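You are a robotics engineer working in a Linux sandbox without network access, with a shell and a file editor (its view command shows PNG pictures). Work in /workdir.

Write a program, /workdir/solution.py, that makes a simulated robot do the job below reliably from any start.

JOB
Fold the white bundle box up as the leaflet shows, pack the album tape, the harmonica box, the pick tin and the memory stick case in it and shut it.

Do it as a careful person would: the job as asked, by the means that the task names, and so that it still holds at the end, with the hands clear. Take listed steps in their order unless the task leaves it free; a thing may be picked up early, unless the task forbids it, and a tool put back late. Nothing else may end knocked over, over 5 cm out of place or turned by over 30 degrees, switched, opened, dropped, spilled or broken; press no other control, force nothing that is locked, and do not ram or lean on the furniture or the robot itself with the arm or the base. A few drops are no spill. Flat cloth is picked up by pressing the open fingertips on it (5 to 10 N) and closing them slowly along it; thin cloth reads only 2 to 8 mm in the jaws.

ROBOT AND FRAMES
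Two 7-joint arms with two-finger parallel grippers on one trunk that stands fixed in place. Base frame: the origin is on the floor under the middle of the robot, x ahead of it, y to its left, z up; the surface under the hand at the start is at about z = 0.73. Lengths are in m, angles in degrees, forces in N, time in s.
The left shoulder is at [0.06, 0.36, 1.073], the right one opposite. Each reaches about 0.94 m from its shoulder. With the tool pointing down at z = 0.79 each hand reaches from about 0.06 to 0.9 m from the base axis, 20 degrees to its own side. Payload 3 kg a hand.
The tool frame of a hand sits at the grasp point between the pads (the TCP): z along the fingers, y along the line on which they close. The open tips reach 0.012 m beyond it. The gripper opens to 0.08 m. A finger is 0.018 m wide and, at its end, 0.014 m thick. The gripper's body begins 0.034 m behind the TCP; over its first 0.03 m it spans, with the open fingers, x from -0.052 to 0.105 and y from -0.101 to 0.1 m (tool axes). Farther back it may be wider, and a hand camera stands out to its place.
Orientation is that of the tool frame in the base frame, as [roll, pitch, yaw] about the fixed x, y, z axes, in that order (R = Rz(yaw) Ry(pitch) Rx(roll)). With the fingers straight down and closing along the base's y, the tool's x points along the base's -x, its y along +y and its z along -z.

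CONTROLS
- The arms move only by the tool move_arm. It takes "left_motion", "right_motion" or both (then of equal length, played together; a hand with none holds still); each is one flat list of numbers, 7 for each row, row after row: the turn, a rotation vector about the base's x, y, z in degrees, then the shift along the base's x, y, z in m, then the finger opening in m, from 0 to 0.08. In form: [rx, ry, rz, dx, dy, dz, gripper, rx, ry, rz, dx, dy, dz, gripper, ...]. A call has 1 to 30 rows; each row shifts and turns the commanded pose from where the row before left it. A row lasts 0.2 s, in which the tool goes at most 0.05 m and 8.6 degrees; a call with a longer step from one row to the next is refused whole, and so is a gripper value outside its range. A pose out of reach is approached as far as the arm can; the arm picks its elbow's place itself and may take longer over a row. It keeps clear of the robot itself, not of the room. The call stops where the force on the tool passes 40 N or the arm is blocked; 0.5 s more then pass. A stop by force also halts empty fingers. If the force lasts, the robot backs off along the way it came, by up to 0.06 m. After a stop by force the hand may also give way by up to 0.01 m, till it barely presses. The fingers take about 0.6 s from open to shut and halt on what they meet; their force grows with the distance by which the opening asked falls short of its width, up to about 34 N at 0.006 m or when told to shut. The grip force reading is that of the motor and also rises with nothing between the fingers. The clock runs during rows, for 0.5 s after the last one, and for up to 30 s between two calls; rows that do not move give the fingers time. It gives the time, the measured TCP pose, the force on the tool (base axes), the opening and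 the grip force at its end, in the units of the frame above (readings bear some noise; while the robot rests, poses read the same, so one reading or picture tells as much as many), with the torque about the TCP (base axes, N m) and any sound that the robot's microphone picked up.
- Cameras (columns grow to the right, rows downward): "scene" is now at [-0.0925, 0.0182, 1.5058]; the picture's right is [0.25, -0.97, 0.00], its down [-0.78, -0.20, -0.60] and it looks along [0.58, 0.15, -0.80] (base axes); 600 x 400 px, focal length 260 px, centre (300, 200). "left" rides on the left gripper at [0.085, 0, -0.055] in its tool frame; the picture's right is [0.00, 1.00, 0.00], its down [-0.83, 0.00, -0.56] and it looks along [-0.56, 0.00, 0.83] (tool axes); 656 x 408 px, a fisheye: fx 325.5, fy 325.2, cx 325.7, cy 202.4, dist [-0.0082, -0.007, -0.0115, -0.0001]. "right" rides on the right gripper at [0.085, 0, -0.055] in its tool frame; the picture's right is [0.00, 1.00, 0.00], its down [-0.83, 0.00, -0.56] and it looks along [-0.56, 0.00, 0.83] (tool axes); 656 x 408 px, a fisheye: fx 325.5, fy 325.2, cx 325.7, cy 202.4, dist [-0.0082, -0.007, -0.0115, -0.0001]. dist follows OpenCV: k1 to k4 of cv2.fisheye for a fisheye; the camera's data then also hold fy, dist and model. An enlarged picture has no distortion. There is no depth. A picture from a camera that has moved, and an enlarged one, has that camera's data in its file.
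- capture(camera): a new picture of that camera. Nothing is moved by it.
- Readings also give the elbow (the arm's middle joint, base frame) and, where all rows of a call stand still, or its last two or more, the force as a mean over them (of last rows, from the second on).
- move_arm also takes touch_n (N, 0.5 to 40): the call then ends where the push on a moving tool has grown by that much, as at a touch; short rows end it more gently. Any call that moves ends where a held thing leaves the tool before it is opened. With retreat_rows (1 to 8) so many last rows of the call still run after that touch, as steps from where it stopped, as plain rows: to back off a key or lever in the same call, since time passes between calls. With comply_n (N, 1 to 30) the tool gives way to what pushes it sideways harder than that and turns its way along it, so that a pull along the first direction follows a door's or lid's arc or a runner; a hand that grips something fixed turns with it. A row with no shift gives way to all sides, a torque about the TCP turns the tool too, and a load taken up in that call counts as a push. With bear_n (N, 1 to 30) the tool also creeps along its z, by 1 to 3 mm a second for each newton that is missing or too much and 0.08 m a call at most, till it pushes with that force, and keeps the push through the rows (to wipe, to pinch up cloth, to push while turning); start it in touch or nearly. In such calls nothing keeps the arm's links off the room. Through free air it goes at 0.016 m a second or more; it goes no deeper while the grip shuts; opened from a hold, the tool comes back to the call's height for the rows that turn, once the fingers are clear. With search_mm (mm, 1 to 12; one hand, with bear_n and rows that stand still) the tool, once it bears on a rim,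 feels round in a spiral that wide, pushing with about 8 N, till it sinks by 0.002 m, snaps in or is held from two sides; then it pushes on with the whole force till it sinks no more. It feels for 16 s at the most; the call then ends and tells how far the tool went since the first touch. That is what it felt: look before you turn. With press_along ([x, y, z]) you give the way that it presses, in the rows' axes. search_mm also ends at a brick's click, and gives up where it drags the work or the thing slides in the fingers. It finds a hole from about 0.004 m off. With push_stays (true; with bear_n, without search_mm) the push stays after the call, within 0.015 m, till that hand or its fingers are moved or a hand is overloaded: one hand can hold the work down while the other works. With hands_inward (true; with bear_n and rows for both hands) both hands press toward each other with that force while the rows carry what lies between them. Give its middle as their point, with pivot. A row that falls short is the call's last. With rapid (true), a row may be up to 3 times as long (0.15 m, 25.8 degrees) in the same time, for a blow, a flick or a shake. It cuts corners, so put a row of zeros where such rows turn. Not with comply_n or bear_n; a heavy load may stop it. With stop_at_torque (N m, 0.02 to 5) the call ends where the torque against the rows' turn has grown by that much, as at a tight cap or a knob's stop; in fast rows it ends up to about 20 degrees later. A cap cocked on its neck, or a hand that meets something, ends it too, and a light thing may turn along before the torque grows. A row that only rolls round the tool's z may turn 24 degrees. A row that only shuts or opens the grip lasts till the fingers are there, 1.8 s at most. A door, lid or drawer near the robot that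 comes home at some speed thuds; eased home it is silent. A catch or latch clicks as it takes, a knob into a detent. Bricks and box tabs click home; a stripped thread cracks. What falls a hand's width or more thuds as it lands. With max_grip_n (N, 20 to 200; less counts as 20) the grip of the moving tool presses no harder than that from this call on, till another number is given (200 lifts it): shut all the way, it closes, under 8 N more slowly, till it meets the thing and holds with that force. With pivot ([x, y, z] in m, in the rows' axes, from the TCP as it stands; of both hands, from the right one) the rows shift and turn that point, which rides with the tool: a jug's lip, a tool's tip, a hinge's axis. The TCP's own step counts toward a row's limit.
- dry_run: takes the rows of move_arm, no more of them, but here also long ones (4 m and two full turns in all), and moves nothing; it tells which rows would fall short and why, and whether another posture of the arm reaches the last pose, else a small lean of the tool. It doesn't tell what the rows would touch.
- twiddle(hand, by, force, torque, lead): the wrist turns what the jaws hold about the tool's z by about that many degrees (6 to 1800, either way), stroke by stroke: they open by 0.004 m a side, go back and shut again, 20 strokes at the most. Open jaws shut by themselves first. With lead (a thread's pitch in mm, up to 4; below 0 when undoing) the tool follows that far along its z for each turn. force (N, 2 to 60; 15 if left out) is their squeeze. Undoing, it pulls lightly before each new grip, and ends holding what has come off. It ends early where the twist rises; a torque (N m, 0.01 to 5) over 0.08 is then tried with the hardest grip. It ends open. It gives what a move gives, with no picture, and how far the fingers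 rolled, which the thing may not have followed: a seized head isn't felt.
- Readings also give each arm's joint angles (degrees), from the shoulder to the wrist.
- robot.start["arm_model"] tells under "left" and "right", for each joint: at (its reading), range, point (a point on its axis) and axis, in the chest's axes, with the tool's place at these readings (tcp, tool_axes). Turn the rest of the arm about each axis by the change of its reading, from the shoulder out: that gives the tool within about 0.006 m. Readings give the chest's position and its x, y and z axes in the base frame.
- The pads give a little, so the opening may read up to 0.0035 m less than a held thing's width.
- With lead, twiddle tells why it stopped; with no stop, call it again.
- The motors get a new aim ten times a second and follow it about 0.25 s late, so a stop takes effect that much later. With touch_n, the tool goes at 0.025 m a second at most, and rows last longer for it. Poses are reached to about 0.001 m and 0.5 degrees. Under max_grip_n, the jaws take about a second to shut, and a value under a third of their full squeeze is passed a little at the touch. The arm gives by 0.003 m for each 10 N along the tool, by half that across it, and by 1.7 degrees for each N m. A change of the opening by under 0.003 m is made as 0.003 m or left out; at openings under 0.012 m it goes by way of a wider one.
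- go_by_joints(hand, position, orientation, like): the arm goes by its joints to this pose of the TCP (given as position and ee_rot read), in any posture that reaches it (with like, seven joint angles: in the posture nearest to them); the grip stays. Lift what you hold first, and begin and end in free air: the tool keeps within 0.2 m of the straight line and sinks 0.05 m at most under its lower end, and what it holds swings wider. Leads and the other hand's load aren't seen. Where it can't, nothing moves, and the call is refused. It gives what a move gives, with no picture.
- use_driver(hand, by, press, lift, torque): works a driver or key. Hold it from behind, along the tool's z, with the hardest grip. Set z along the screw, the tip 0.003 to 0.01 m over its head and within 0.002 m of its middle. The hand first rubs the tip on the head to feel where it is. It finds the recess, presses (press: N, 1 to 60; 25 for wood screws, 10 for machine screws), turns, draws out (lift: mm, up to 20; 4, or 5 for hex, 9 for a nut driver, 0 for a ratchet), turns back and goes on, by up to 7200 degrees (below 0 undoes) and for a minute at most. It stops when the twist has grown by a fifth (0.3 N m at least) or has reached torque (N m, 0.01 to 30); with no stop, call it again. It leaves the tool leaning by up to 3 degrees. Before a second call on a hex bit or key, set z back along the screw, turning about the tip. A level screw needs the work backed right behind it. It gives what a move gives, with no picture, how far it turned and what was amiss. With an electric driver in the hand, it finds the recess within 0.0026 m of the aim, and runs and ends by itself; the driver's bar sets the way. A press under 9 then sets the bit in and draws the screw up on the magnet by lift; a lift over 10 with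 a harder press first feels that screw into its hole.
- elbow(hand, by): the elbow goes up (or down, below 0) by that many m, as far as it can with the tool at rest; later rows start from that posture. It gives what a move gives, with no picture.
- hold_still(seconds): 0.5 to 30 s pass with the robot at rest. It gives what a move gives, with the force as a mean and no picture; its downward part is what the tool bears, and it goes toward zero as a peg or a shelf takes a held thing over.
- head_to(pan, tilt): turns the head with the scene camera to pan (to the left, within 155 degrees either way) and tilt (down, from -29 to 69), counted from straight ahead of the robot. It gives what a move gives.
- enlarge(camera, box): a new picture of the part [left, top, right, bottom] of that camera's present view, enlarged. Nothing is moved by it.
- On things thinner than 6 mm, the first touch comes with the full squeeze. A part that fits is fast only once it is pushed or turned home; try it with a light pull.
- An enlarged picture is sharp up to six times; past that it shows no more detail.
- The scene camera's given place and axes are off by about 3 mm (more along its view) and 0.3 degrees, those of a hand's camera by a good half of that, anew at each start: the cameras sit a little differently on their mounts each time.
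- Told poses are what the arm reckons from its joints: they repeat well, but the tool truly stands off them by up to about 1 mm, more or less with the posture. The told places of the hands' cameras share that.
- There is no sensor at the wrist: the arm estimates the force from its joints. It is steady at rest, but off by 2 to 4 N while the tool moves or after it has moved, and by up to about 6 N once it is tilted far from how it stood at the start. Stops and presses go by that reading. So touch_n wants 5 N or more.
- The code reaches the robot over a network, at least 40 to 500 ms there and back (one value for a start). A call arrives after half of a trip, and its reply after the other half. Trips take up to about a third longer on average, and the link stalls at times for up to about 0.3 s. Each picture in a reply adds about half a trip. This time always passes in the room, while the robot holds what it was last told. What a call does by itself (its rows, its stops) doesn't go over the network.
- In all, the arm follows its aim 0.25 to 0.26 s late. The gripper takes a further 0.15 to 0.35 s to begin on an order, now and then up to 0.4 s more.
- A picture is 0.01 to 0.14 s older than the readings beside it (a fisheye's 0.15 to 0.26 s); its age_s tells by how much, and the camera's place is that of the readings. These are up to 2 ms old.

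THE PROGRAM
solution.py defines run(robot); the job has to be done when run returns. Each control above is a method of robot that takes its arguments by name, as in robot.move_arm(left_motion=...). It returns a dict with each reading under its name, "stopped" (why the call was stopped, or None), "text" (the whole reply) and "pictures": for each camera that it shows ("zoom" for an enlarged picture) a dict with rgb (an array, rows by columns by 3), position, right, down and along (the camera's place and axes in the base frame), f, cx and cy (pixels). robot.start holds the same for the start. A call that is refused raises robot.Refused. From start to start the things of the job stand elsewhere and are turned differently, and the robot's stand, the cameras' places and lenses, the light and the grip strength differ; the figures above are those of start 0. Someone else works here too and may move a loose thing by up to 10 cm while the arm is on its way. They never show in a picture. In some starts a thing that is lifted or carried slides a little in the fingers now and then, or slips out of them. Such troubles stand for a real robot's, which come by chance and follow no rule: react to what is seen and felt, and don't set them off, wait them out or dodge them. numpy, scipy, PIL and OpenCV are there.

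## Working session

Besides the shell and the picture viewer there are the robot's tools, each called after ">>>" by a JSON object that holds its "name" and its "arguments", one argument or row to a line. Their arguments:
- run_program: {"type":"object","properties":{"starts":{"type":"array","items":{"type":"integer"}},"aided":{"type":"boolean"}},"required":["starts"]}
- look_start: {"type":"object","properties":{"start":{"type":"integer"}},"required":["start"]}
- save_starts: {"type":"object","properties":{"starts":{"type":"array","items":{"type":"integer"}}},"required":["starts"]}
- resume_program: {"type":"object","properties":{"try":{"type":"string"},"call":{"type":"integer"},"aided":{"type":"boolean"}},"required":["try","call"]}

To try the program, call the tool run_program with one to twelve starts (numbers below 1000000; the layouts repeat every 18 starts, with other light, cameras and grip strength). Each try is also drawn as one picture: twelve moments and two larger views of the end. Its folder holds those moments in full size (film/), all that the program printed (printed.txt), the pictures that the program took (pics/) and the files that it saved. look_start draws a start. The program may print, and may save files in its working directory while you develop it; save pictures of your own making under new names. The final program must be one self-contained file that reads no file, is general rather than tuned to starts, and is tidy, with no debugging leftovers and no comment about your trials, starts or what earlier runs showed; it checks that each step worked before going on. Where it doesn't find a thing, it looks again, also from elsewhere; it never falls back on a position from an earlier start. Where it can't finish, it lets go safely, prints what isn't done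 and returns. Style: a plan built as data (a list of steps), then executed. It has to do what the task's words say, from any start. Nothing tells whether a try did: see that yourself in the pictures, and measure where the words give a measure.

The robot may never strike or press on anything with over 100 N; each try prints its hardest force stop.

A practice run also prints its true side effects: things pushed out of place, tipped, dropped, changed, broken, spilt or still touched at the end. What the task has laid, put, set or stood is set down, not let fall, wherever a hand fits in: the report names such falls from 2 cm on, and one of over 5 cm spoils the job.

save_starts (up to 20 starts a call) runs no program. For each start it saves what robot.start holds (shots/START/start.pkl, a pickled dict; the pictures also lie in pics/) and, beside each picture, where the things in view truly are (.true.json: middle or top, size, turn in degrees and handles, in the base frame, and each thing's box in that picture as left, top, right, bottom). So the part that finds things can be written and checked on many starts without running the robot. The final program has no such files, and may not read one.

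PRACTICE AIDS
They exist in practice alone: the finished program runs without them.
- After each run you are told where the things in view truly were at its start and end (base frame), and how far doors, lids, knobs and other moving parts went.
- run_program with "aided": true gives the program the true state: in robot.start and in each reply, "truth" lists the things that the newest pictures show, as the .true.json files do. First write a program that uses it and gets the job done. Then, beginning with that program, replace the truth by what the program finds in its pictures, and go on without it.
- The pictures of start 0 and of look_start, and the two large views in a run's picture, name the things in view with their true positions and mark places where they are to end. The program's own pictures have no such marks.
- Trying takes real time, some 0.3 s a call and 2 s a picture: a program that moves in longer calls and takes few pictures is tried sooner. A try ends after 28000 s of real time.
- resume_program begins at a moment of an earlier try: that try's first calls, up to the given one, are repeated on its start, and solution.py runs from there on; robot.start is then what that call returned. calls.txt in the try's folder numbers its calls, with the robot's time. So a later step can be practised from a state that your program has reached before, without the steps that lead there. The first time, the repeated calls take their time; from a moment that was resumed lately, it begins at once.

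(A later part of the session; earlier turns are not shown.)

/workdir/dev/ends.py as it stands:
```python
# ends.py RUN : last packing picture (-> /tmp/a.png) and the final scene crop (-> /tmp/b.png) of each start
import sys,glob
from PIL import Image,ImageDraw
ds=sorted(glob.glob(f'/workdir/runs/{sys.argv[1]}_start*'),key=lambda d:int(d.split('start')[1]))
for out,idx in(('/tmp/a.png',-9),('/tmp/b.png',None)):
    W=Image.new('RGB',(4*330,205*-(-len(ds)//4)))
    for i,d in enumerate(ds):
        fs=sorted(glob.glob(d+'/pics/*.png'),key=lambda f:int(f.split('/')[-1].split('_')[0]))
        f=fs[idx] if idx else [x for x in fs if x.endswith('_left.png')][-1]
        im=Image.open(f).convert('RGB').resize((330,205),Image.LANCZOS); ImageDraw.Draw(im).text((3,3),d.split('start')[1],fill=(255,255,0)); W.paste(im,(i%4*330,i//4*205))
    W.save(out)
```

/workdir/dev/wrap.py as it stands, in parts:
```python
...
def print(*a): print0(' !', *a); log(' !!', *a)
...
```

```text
truly, at the start (base frame, m): white bundle box middle [0.514, 0.218, 0.731], turned 2.0 degrees; album tape middle [0.64, -0.197, 0.773], turned -87.0 degrees; white bundle box inside top [0.514, 0.219, 0.733], turned 2.0 degrees; harmonica box middle [0.55, -0.202, 0.751], turned -87.0 degrees; pick tin middle [0.462, -0.156, 0.748], turned -87.0 degrees; memory stick case middle [0.467, -0.251, 0.747], turned -87.0 degrees; box leaflet middle [0.828, 0.207, 0.863], turned -93.0 degrees; white bundle box right side middle [0.646, 0.222, 0.731], turned to 0.0 degrees (shut 90.0, open 0.0); white bundle box right back ear middle [0.642, 0.334, 0.731], turned to 0.0 degrees (shut 90.0, open 0.0); white bundle box right front ear middle [0.65, 0.11, 0.731], turned to -0.0 degrees (shut 90.0, open 0.0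); white bundle box back wall middle [0.51, 0.33, 0.731], turned to -0.0 degrees (shut 90.0, open 0.0); bundle goods board middle [0.545, -0.202, 0.742], turned -87.0 degrees; white bundle box front wall middle [0.518, 0.106, 0.731], turned to -0.0 degrees (shut 90.0, open 0.0); white bundle box right lid wing middle [0.628, 0.444, 0.731], turned to 0.0 degrees (shut 90.0, open 0.0); white bundle box wall top middle [0.519, 0.077, 0.731], turned to -0.0 degrees (shut 90.0, open 0.0); white bundle box inner wall middle [0.52, 0.048, 0.731], turned to -0.0 degrees (shut 90.0, open 0.0)
truly, at the end (base frame, m): white bundle box wall top middle [0.528, -0.053, 0.782], turned to 91.8 degrees (shut 90.0, open 0.0); white bundle box lid middle [0.518, 0.037, 0.781], turned to 93.6 degrees (shut 90.0, open 0.0); white bundle box back wall middle [0.509, 0.118, 0.757], turned to 87.7 degrees (shut 90.0, open 0.0); white bundle box front wall middle [0.529, -0.056, 0.757], turned to 89.4 degrees (shut 90.0, open 0.0); bundle goods board middle [0.545, -0.202, 0.742], turned -87.0 degrees; white bundle box inner wall middle [0.528, -0.049, 0.757], turned to 87.4 degrees (shut 90.0, open 0.0); white bundle box lid flap middle [0.527, -0.044, 0.758], turned to 86.2 degrees (shut 90.0, open 0.0); white bundle box left back ear middle [0.432, 0.105, 0.757], turned to 89.5 degrees (shut 90.0, open 0.0); white bundle box left front ear middle [0.451, -0.061, 0.757], turned to 89.6 degrees (shut 90.0, open 0.0); white bundle box left lid wing middle [0.418, 0.023, 0.761], turned to 91.8 degrees (shut 90.0, open 0.0); white bundle box left side middle [0.413, 0.019, 0.757], turned to 89.9 degrees (shut 90.0, open 0.0); white bundle box right side middle [0.625, 0.042, 0.757], turned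 to 89.5 degrees (shut 90.0, open 0.0); box leaflet middle [0.828, 0.207, 0.863], turned -93.0 degrees
truly, parts that move: white bundle box right side turns from 90 (shut) to 0 (open) degrees: 0 at the start, 0 to 136.6 on the way, 89.5 at the end; white bundle box right back ear turns from 90 (shut) to 0 (open) degrees: 0 at the start, -3.1 to 162.1 on the way, 89.4 at the end; white bundle box right front ear turns from 90 (shut) to 0 (open) degrees: -0 at the start, -3 to 171.7 on the way, 89.6 at the end; white bundle box back wall turns from 90 (shut) to 0 (open) degrees: -0 at the start, -0.1 to 90.5 on the way, 87.7 at the end; white bundle box front wall turns from 90 (shut) to 0 (open) degrees: -0 at the start, -0.1 to 91.1 on the way, 89.4 at the end; white bundle box right lid wing turns from 90 (shut) to 0 (open) degrees: 0 at the start, 0 to 170.6 on the way, 99.1 at the end; white bundle box wall top turns from 90 (shut) to 0 (open) degrees: -0 at the start, -0 to 97.7 on the way, 91.8 at the end; white bundle box inner wall turns from 90 (shut) to 0 (open) degrees: -0 at the start, -0 to 113.2 on the way, 87.4 at the end
The box is folded, packed and shut.

start 285: the program ran to its end; ended at 643 s after 346 calls; force stops 1, the hardest at 40 N; side effects: none; picture: runs/154_start285/film.png
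truly, at the start (base frame, m): white bundle box middle [0.521, 0.223, 0.731], turned 8.0 degrees; album tape middle [0.452, -0.217, 0.773], turned -180.0 degrees; white bundle box inside top [0.521, 0.225, 0.733], turned 8.0 degrees; harmonica box middle [0.452, -0.127, 0.751], turned -180.0 degrees; pick tin middle [0.502, -0.042, 0.748], turned -180.0 degrees; memory stick case middle [0.407, -0.042, 0.747], turned -180.0 degrees; bundle goods board middle [0.452, -0.122, 0.742], turned -180.0 degrees; white bundle box front wall middle [0.536, 0.112, 0.731], turned to -0.0 degrees (shut 90.0, open 0.0); white bundle box wall top middle [0.54, 0.083, 0.731], turned to -0.0 degrees (shut 90.0, open 0.0); white bundle box inner wall middle [0.544, 0.055, 0.731], turned to -0.0 degrees (shut 90.0, open 0.0); white bundle box right side middle [0.652, 0.24, 0.731], turned to 0.0 degrees (shut 90.0, open 0.0); white bundle box right front ear middle [0.667, 0.129, 0.731], turned to -0.0 degrees (shut 90.0, open 0.0); white bundle box left side middle [0.39, 0.205, 0.731], turned to 0.0 degrees (shut 90.0, open 0.0); white bundle box back wall middle [0.507, 0.334, 0.731], turned to -0.0 degrees (shut 90.0, open 0.0); white bundle box left front ear middle [0.405, 0.094, 0.731], turned to -0.0 degrees (shut 90.0, open 0.0); box leaflet middle [0.803, 0.289, 0.863], turned -94.0 degrees
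truly, at the end (base frame, m): white bundle box middle [0.518, 0.142, 0.731], turned 4.0 degrees; white bundle box wall top middle [0.524, 0.058, 0.782], turned to 91.1 degrees (shut 90.0, open 0.0); white bundle box lid middle [0.517, 0.149, 0.781], turned to 93.4 degrees (shut 90.0, open 0.0); white bundle box back wall middle [0.511, 0.229, 0.757], turned to 87.6 degrees (shut 90.0, open 0.0); white bundle box front wall middle [0.524, 0.055, 0.757], turned to 89.4 degrees (shut 90.0, open 0.0); white bundle box inner wall middle [0.524, 0.062, 0.757], turned to 88.1 degrees (shut 90.0, open 0.0); white bundle box lid flap middle [0.523, 0.067, 0.758], turned to 86.3 degrees (shut 90.0, open 0.0); white bundle box left back ear middle [0.433, 0.219, 0.757], turned to 89.5 degrees (shut 90.0, open 0.0); white bundle box left front ear middle [0.447, 0.053, 0.757], turned to 89.6 degrees (shut 90.0, open 0.0); bundle goods board middle [0.452, -0.122, 0.742], turned -180.0 degrees; white bundle box left lid wing middle [0.416, 0.138, 0.761], turned to 90.1 degrees (shut 90.0, open 0.0); white bundle box left side middle [0.411, 0.133, 0.757], turned to 90.3 degrees (shut 90.0, open 0.0); white bundle box right side middle [0.624, 0.15, 0.757], turned to 89.4 degrees (shut 90.0, open 0.0); box leaflet middle [0.803, 0.289, 0.863], turned -94.0 degrees
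truly, parts that move: white bundle box front wall turns from 90 (shut) to 0 (open) degrees: -0 at the start, -0.1 to 91 on the way, 89.4 at the end; white bundle box wall top turns from 90 (shut) to 0 (open) degrees: -0 at the start, -0 to 97.6 on the way, 91.1 at the end; white bundle box inner wall turns from 90 (shut) to 0 (open) degrees: -0 at the start, -0 to 105.6 on the way, 88.1 at the end; white bundle box right side turns from 90 (shut) to 0 (open) degrees: 0 at the start, 0 to 136.9 on the way, 89.4 at the end; white bundle box right front ear turns from 90 (shut) to 0 (open) degrees: -0 at the start, -3.5 to 172 on the way, 89.6 at the end; white bundle box left side turns from 90 (shut) to 0 (open) degrees: 0 at the start, 0 to 143 on the way, 90.3 at the end; white bundle box back wall turns from 90 (shut) to 0 (open) degrees: -0 at the start, -0.3 to 90.5 on the way, 87.6 at the end; white bundle box left front ear turns from 90 (shut) to 0 (open) degrees: -0 at the start, -14.6 to 172 on the way, 89.6 at the end
The box is folded, packed and shut.

start 286: the program ran to its end; ended at 578 s after 345 calls; force stops 1, the hardest at 40 N; side effects: none; picture: runs/154_start286/film.png
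truly, at the start (base frame, m): white bundle box middle [0.446, 0.137, 0.731], turned -15.0 degrees; album tape middle [0.573, -0.195, 0.773], turned -87.0 degrees; white bundle box inside top [0.446, 0.139, 0.733], turned -15.0 degrees; harmonica box middle [0.483, -0.2, 0.751], turned -87.0 degrees; pick tin middle [0.396, -0.154, 0.748], turned -87.0 degrees; memory stick case middle [0.4, -0.249, 0.747], turned -87.0 degrees; bundle goods board middle [0.478, -0.2, 0.742], turned -87.0 degrees; white bundle box right back ear middle [0.602, 0.211, 0.731], turned to 0.0 degrees (shut 90.0, open 0.0); white bundle box right side middle [0.574, 0.103, 0.731], turned to 0.0 degrees (shut 90.0, open 0.0); white bundle box back wall middle [0.475, 0.246, 0.731], turned to -0.0 degrees (shut 90.0, open 0.0); white bundle box right lid wing middle [0.621, 0.321, 0.731], turned to 0.0 degrees (shut 90.0, open 0.0); box leaflet middle [0.827, 0.139, 0.863], turned -87.0 degrees; white bundle box lid middle [0.503, 0.349, 0.731], turned to 0.0 degrees (shut 90.0, open 0.0); white bundle box inner wall middle [0.402, -0.026, 0.731], turned to -0.0 degrees (shut 90.0, open 0.0); white bundle box right front ear middle [0.544, -0.005, 0.731], turned to -0.0 degrees (shut 90.0, open 0.0); white bundle box front wall middle [0.417, 0.029, 0.731], turned to -0.0 degrees (shut 90.0, open 0.0)
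truly, at the end (base frame, m): white bundle box middle [0.525, 0.027, 0.731], turned 4.0 degrees; white bundle box wall top middle [0.531, -0.056, 0.782], turned to 92.5 degrees (shut 90.0, open 0.0); white bundle box lid middle [0.524, 0.034, 0.78], turned to 94.1 degrees (shut 90.0, open 0.0); white bundle box back wall middle [0.518, 0.114, 0.757], turned to 87.6 degrees (shut 90.0, open 0.0); white bundle box front wall middle [0.531, -0.06, 0.757], turned to 89.4 degrees (shut 90.0, open 0.0); white bundle box inner wall middle [0.531, -0.052, 0.757], turned to 86.7 degrees (shut 90.0, open 0.0); white bundle box lid flap middle [0.53, -0.048, 0.756], turned to 85.7 degrees (shut 90.0, open 0.0); bundle goods board middle [0.478, -0.2, 0.742], turned -87.0 degrees; white bundle box left front ear middle [0.454, -0.062, 0.757], turned to 89.6 degrees (shut 90.0, open 0.0); white bundle box left lid wing middle [0.423, 0.024, 0.76], turned to 92.3 degrees (shut 90.0, open 0.0); white bundle box right side middle [0.631, 0.035, 0.757], turned to 89.5 degrees (shut 90.0, open 0.0); white bundle box left side middle [0.418, 0.019, 0.757], turned to 90.0 degrees (shut 90.0, open 0.0); box leaflet middle [0.827, 0.139, 0.863], turned -87.0 degrees
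truly, parts that move: white bundle box right back ear turns from 90 (shut) to 0 (open) degrees: 0 at the start, -3.2 to 163.5 on the way, 89.4 at the end; white bundle box right side turns from 90 (shut) to 0 (open) degrees: 0 at the start, 0 to 136.7 on the way, 89.5 at the end; white bundle box back wall turns from 90 (shut) to 0 (open) degrees: -0 at the start, -0.1 to 90.5 on the way, 87.6 at the end; white bundle box right lid wing turns from 90 (shut) to 0 (open) degrees: 0 at the start, 0 to 167.4 on the way, 97.1 at the end; white bundle box lid turns from 90 (shut) to 0 (open) degrees: 0 at the start, -0.7 to 94.1 on the way, 94.1 at the end; white bundle box inner wall turns from 90 (shut) to 0 (open) degrees: -0 at the start, -0 to 110.3 on the way, 86.7 at the end; white bundle box right front ear turns from 90 (shut) to 0 (open) degrees: -0 at the start, -3.1 to 172 on the way, 89.6 at the end; white bundle box front wall turns from 90 (shut) to 0 (open) degrees: -0 at the start, -0.1 to 91 on the way, 89.4 at the end
The box is folded, packed and shut.

start 287: the program ran to its end; ended at 708 s after 343 calls; force stops 0; side effects: none; picture: runs/154_start287/film.png
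truly, at the start (base frame, m): white bundle box middle [0.559, 0.189, 0.731], turned 19.0 degrees; album tape middle [0.688, -0.122, 0.773], turned -79.0 degrees; white bundle box inside top [0.558, 0.191, 0.733], turned 19.0 degrees; harmonica box middle [0.6, -0.139, 0.751], turned -79.0 degrees; pick tin middle [0.507, -0.106, 0.748], turned -79.0 degrees; memory stick case middle [0.525, -0.199, 0.747], turned -79.0 degrees; bundle goods board middle [0.595, -0.14, 0.742], turned -79.0 degrees; white bundle box front wall middle [0.596, 0.083, 0.731], turned to -0.0 degrees (shut 90.0, open 0.0); white bundle box right side middle [0.683, 0.233, 0.731], turned to 0.0 degrees (shut 90.0, open 0.0); white bundle box back wall middle [0.521, 0.295, 0.731], turned to -0.0 degrees (shut 90.0, open 0.0); white bundle box wall top middle [0.606, 0.056, 0.731], turned to -0.0 degrees (shut 90.0, open 0.0); white bundle box left side middle [0.434, 0.145, 0.731], turned to 0.0 degrees (shut 90.0, open 0.0); white bundle box right front ear middle [0.72, 0.127, 0.731], turned to -0.0 degrees (shut 90.0, open 0.0); white bundle box inner wall middle [0.615, 0.029, 0.731], turned to -0.0 degrees (shut 90.0, open 0.0); white bundle box right back ear middle [0.646, 0.339, 0.731], turned to 0.0 degrees (shut 90.0, open 0.0); white bundle box left front ear middle [0.472, 0.039, 0.731], turned to -0.0 degrees (shut 90.0, open 0.0)
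truly, at the end (base frame, m): white bundle box middle [0.542, 0.098, 0.731], turned 4.0 degrees; white bundle box wall top middle [0.548, 0.015, 0.782], turned to 91.2 degrees (shut 90.0, open 0.0); white bundle box lid middle [0.541, 0.105, 0.78], turned to 94.0 degrees (shut 90.0, open 0.0); white bundle box back wall middle [0.535, 0.186, 0.757], turned to 87.7 degrees (shut 90.0, open 0.0); white bundle box front wall middle [0.548, 0.012, 0.757], turned to 89.4 degrees (shut 90.0, open 0.0); white bundle box inner wall middle [0.547, 0.019, 0.757], turned to 88.0 degrees (shut 90.0, open 0.0); white bundle box lid flap middle [0.547, 0.023, 0.756], turned to 85.7 degrees (shut 90.0, open 0.0); white bundle box left back ear middle [0.458, 0.176, 0.757], turned to 89.5 degrees (shut 90.0, open 0.0); bundle goods board middle [0.595, -0.14, 0.742], turned -79.0 degrees; white bundle box left front ear middle [0.471, 0.01, 0.757], turned to 89.6 degrees (shut 90.0, open 0.0); white bundle box left lid wing middle [0.439, 0.095, 0.76], turned to 88.8 degrees (shut 90.0, open 0.0); white bundle box left side middle [0.435, 0.091, 0.757], turned to 90.2 degrees (shut 90.0, open 0.0); white bundle box right side middle [0.648, 0.106, 0.757], turned to 89.5 degrees (shut 90.0, open 0.0); box leaflet middle [0.918, 0.283, 0.863], turned -83.0 degrees
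truly, parts that move: white bundle box front wall turns from 90 (shut) to 0 (open) degrees: -0 at the start, -0.1 to 91.1 on the way, 89.4 at the end; white bundle box right side turns from 90 (shut) to 0 (open) degrees: 0 at the start, 0 to 137.5 on the way, 89.5 at the end; white bundle box back wall turns from 90 (shut) to 0 (open) degrees: -0 at the start, -0.1 to 90.5 on the way, 87.7 at the end; white bundle box wall top turns from 90 (shut) to 0 (open) degrees: -0 at the start, -0 to 97.9 on the way, 91.2 at the end; white bundle box left side turns from 90 (shut) to 0 (open) degrees: 0 at the start, 0 to 142.1 on the way, 90.2 at the end; white bundle box right front ear turns from 90 (shut) to 0 (open) degrees: -0 at the start, -4.4 to 168.7 on the way, 89.6 at the end; white bundle box inner wall turns from 90 (shut) to 0 (open) degrees: -0 at the start, -0 to 109.6 on the way, 88 at the end; white bundle box right back ear turns from 90 (shut) to 0 (open) degrees: 0 at the start, -4.5 to 163 on the way, 89.5 at the end
The box is folded, packed and shut.
```

```bash
cd /workdir/dev; python3 ends.py 154; cd ..; ls runs/153_start275/pics | tr '\n' ' '; echo; cat runs/153_start275/printed.txt; for s in 283 284 285 286; do echo == $s; grep -n -i -E "force|stopp" runs/154_start$s/calls.txt | cut -c1-260 | head -8; done; head -c 600 runs/154_start283/calls.txt
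```

```text
000_left.json 000_left.png 000_right.json 000_right.png 000_scene.json 000_scene.png 001_scene.json 001_scene.png 002_left.json 002_left.png 003_right.json 003_right.png 006_scene.json 006_scene.png 007_left.json 007_left.png 008_right.json 008_right.png 015_scene.json 015_scene.png 016_left.json 016_left.png 017_right.json 017_right.png 018_scene.json 018_scene.png 019_left.json 019_left.png 020_right.json 020_right.png 027_left.json 027_left.png 029_right.json 029_right.png 054_scene.json 054_scene.png 055_left.json 055_left.png 056_right.json 056_right.png 076_scene.json 076_scene.png 077_left.json 077_left.png 078_right.json 078_right.png 089_scene.json 089_scene.png 090_left.json 090_left.png 091_right.json 091_right.png 100_scene.json 100_scene.png 101_left.json 101_left.png 102_right.json 102_right.png 110_scene.json 110_scene.png 111_left.json 111_left.png 112_right.json 112_right.png 119_left.json 119_left.png 120_scene.json 120_scene.png 125_left.json 125_left.png 126_scene.json 126_scene.png 134_right.json 134_right.png 135_scene.json 135_scene.png 140_right.json 140_right.png 141_scene.json 141_scene.png 145_right.json 145_right.png 146_scene.json 146_scene.png 154_right.json 154_right.png 155_scene.json 155_scene.png 173_scene.json 173_scene.png 174_left.json 174_left.png 175_right.json 175_right.png 202_scene.json 202_scene.png 203_left.json 203_left.png 204_right.json 204_right.png 221_scene.json 221_scene.png 222_left.json 222_left.png 223_right.json 223_right.png 233_scene.json 233_scene.png 234_left.json 234_left.png 235_right.json 235_right.png 244_scene.json 244_scene.png 245_left.json 245_left.png 246_right.json 246_right.png 248_scene.json 248_scene.png 249_left.json 249_left.png 250_right.json 250_right.png 256_scene.json 256_scene.png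 257_left.json 257_left.png 258_right.json 258_right.png 267_left.json 267_left.png 268_scene.json 268_scene.png 272_scene.json 272_scene.png 273_left.json 273_left.png 274_right.json 274_right.png 277_right.json 277_right.png 279_right.json 279_right.png 285_left.json 285_left.png 286_scene.json 286_scene.png 287_right.json 287_right.png 298_right.json 298_right.png 301_right.json 301_right.png 303_right.json 303_right.png 308_left.json 308_left.png 309_scene.json 309_scene.png 310_right.json 310_right.png 315_right.json 315_right.png 317_right.json 317_right.png 319_right.json 319_right.png 321_right.json 321_right.png 327_left.json 327_left.png 328_scene.json 328_scene.png 333_right.json 333_right.png 335_right.json 335_right.png 337_right.json 337_right.png 342_left.json 342_left.png 343_scene.json 343_scene.png 344_right.json 344_right.png 349_right.json 349_right.png 351_scene.json 351_scene.png 352_left.json 352_left.png 353_right.json 353_right.png 363_right.json 363_right.png 364_scene.json 364_scene.png 372_scene.json 372_scene.png 373_left.json 373_left.png 374_right.json 374_right.png 
The box is folded, packed and shut.
== 283
== 284
== 285
== 286
1 0.6 s capture
2 1.2 s capture
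3 1.8 s capture
4 9.3 s move_arm
5 10.0 s capture
6 10.8 s capture
7 11.4 s capture
8 13.8 s move_arm
9 16.1 s move_arm
10 20.7 s move_arm
11 25.2 s move_arm
12 27.0 s move_arm
13 27.7 s capture
14 28.4 s capture
15 29.1 s capture
16 31.3 s move_arm
17 33.6 s move_arm
18 37.1 s move_arm
19 38.8 s move_arm
20 39.6 s capture
21 40.2 s capture
22 40.8 s capture
23 43.4 s move_arm
24 45.7 s move_arm
25 48.0 s move_arm
26 49.9 s move_arm
27 50.6 s capture
28 51.3 s capture
29 51.9 s capture
30 53.1 s capture
31 53.8 s capture
32 54.5 s capture
33 57.1 s go_by_joints
```

View /tmp/a.png

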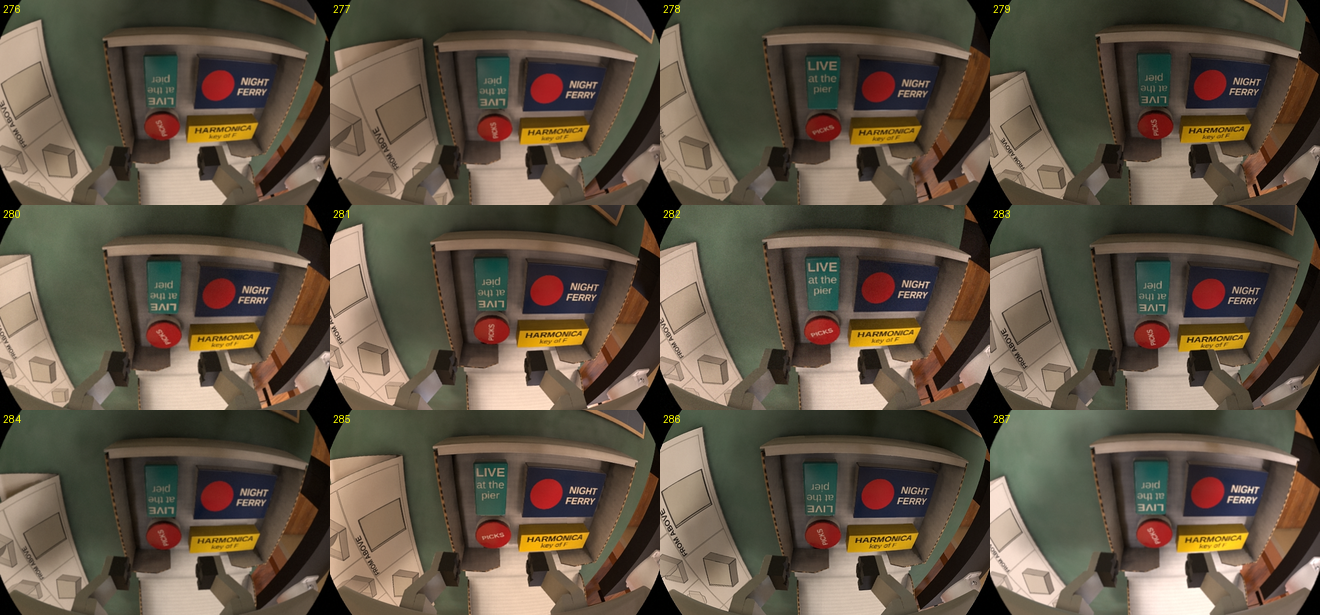

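View /tmp/b.png

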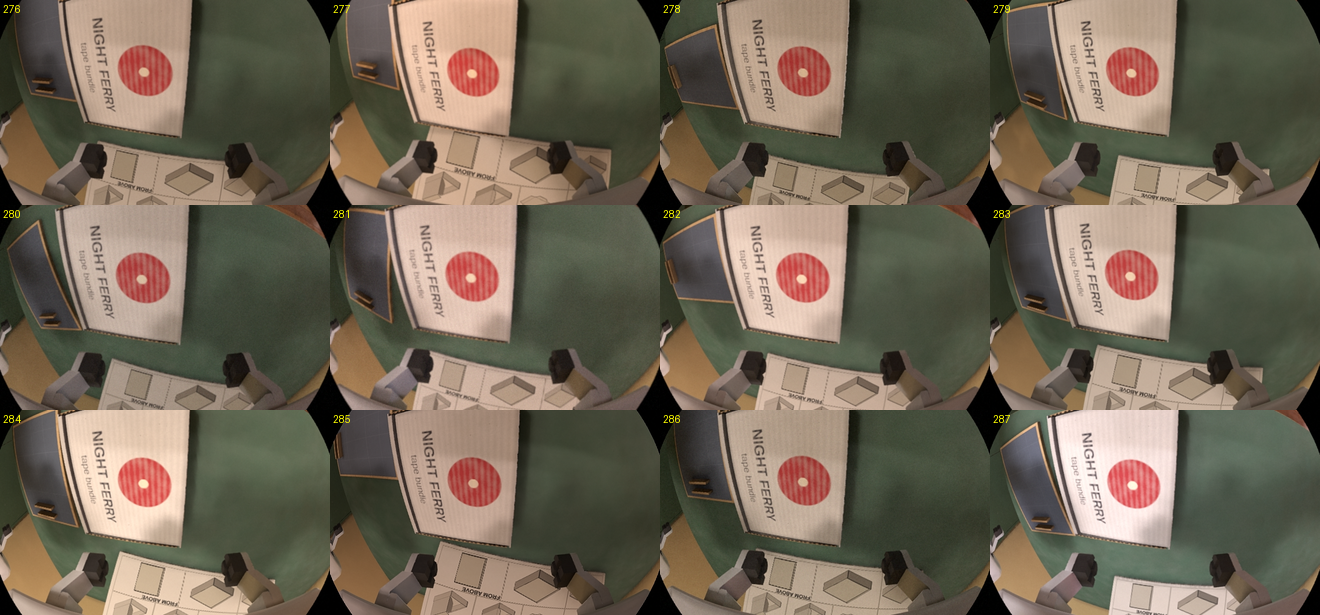

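View /workdir/runs/153_start275/film.png

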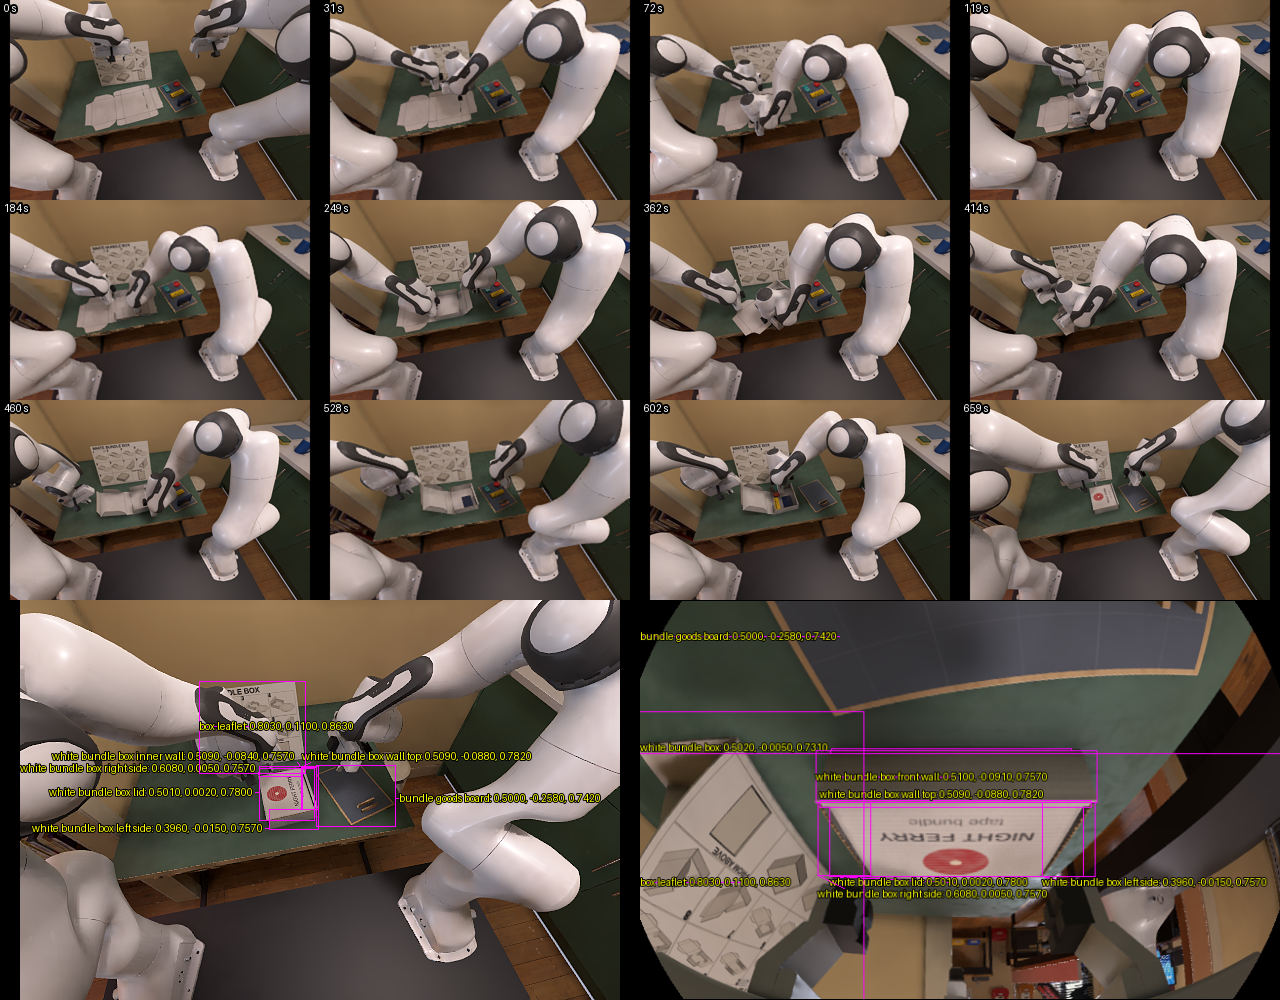

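```bash
cd /workdir; ls; ls dev | tr '\n' ' ' | head -c 2500; echo; find . -iname '*zoom*.png' | head -20; find . -iname '*leaf*' | head
```

```text
dev
pics
runs
shots
solution.py
start0
build.py chk.py dst.py ed.py ends.py final_v1.py final_v2.py final_v3.py final_v4.py final_v5.py ft.py ft2.py ft3.py gaps.py gcol.py geo0.py gload.py gt.py jg.py kin.py layouts.pkl lg.sh lib.py lk.py lk2.py lk3.py lp.sh lt.py mk.sh ne.py pics.py rect18.py scan.py seg.sh sheet.py sim.py src src_v1 src_v2 src_v3 src_v3b src_v4 src_v5 static.py tapeset.py vt.py wrap.py x_dry.py xbase.py 
./runs/059_start13/pics/213_zoom.png
./runs/076_start13/pics/383_zoom.png
./runs/051_start13/pics/243_zoom.png
./runs/074_start13/pics/416_zoom.png
./runs/086_start8/pics/169_zoom.png
./runs/049_start13/pics/238_zoom.png
./runs/075_start13/pics/451_zoom.png
./runs/075_start13/pics/418_zoom.png
./runs/075_start13/pics/487_zoom.png
./runs/075_start13/pics/469_zoom.png
./runs/075_start13/pics/432_zoom.png
./runs/072_start13/pics/330_zoom.png
./runs/002_start0/pics/004_zoom.png
./runs/002_start0/pics/008_zoom.png
./runs/002_start0/pics/005_zoom.png
./runs/002_start0/pics/007_zoom.png
./runs/002_start0/pics/006_zoom.png
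./runs/002_start0/pics/003_zoom.png
./runs/047_start13/pics/196_zoom.png
./runs/034_start13/pics/037_zoom.png
```

```bash
cd /workdir; python3 -c "
from PIL import Image
import glob
fs=sorted(glob.glob('runs/002_start0/pics/*_zoom.png'))
ims=[Image.open(f).convert('RGB') for f in fs]
print([i.size for i in ims])
W=Image.new('RGB',(1800,900))
for k,i in enumerate(ims):
    i.thumbnail((600,450)); W.paste(i,(k%3*600,k//3*450))
W.save('/tmp/leaf.png')"
```

```text
[(600, 400), (600, 400), (600, 400), (600, 400), (600, 400), (600, 400)]
```

View /tmp/leaf.png

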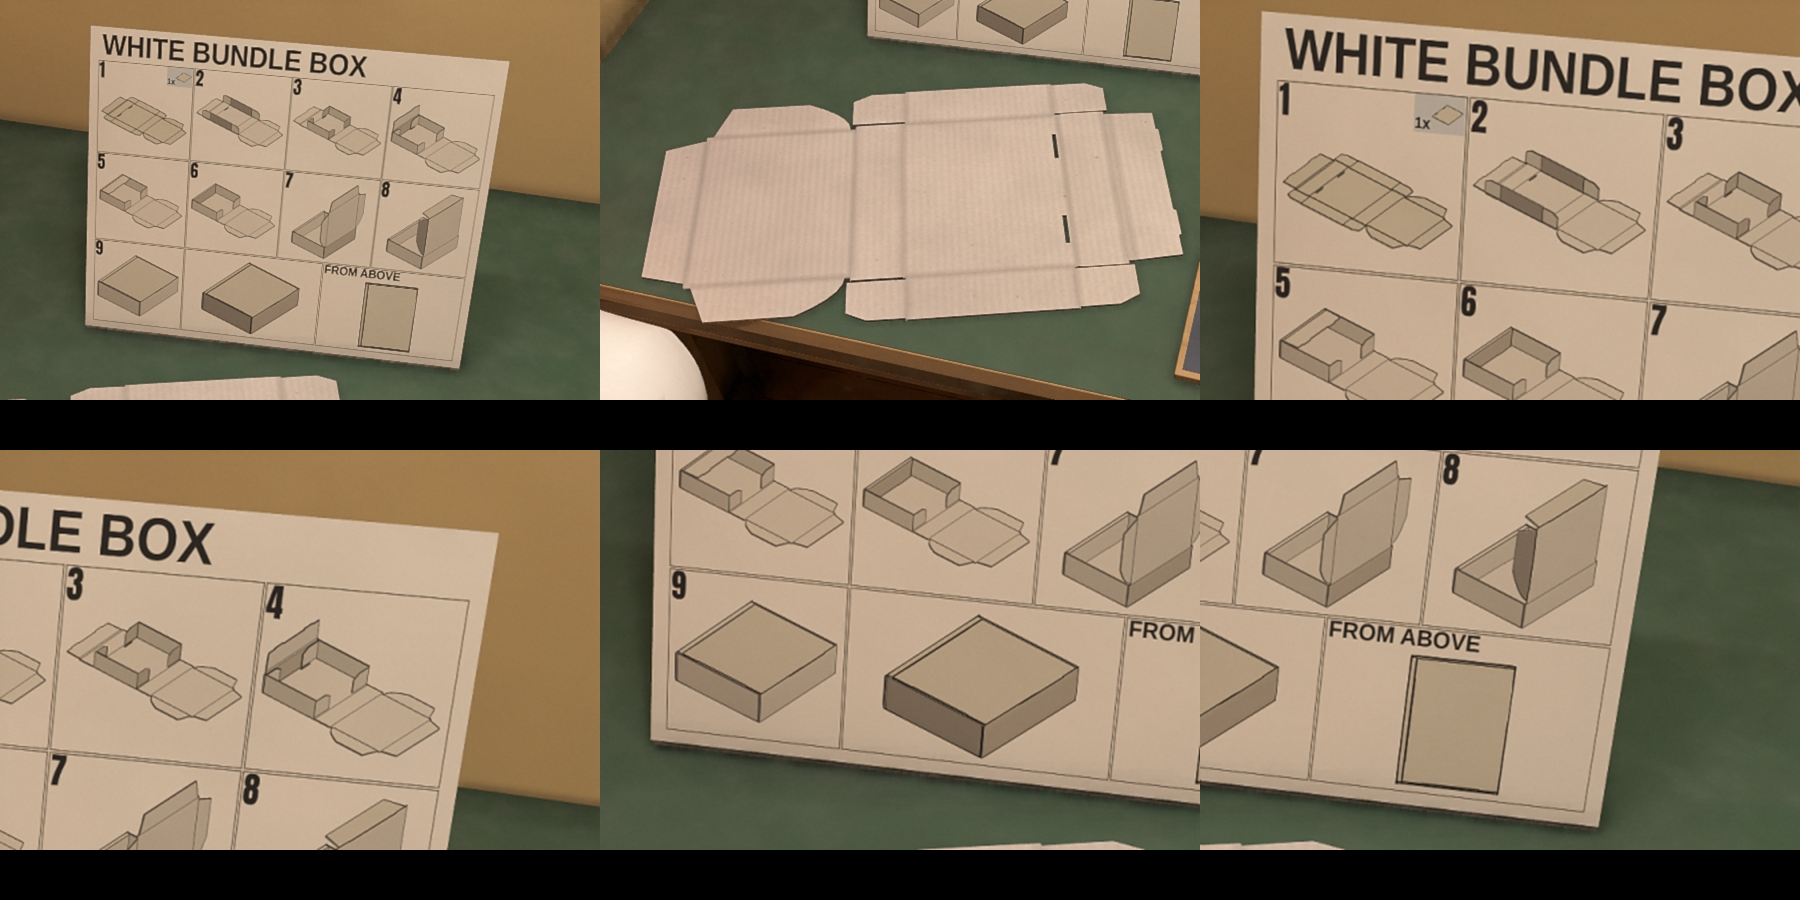

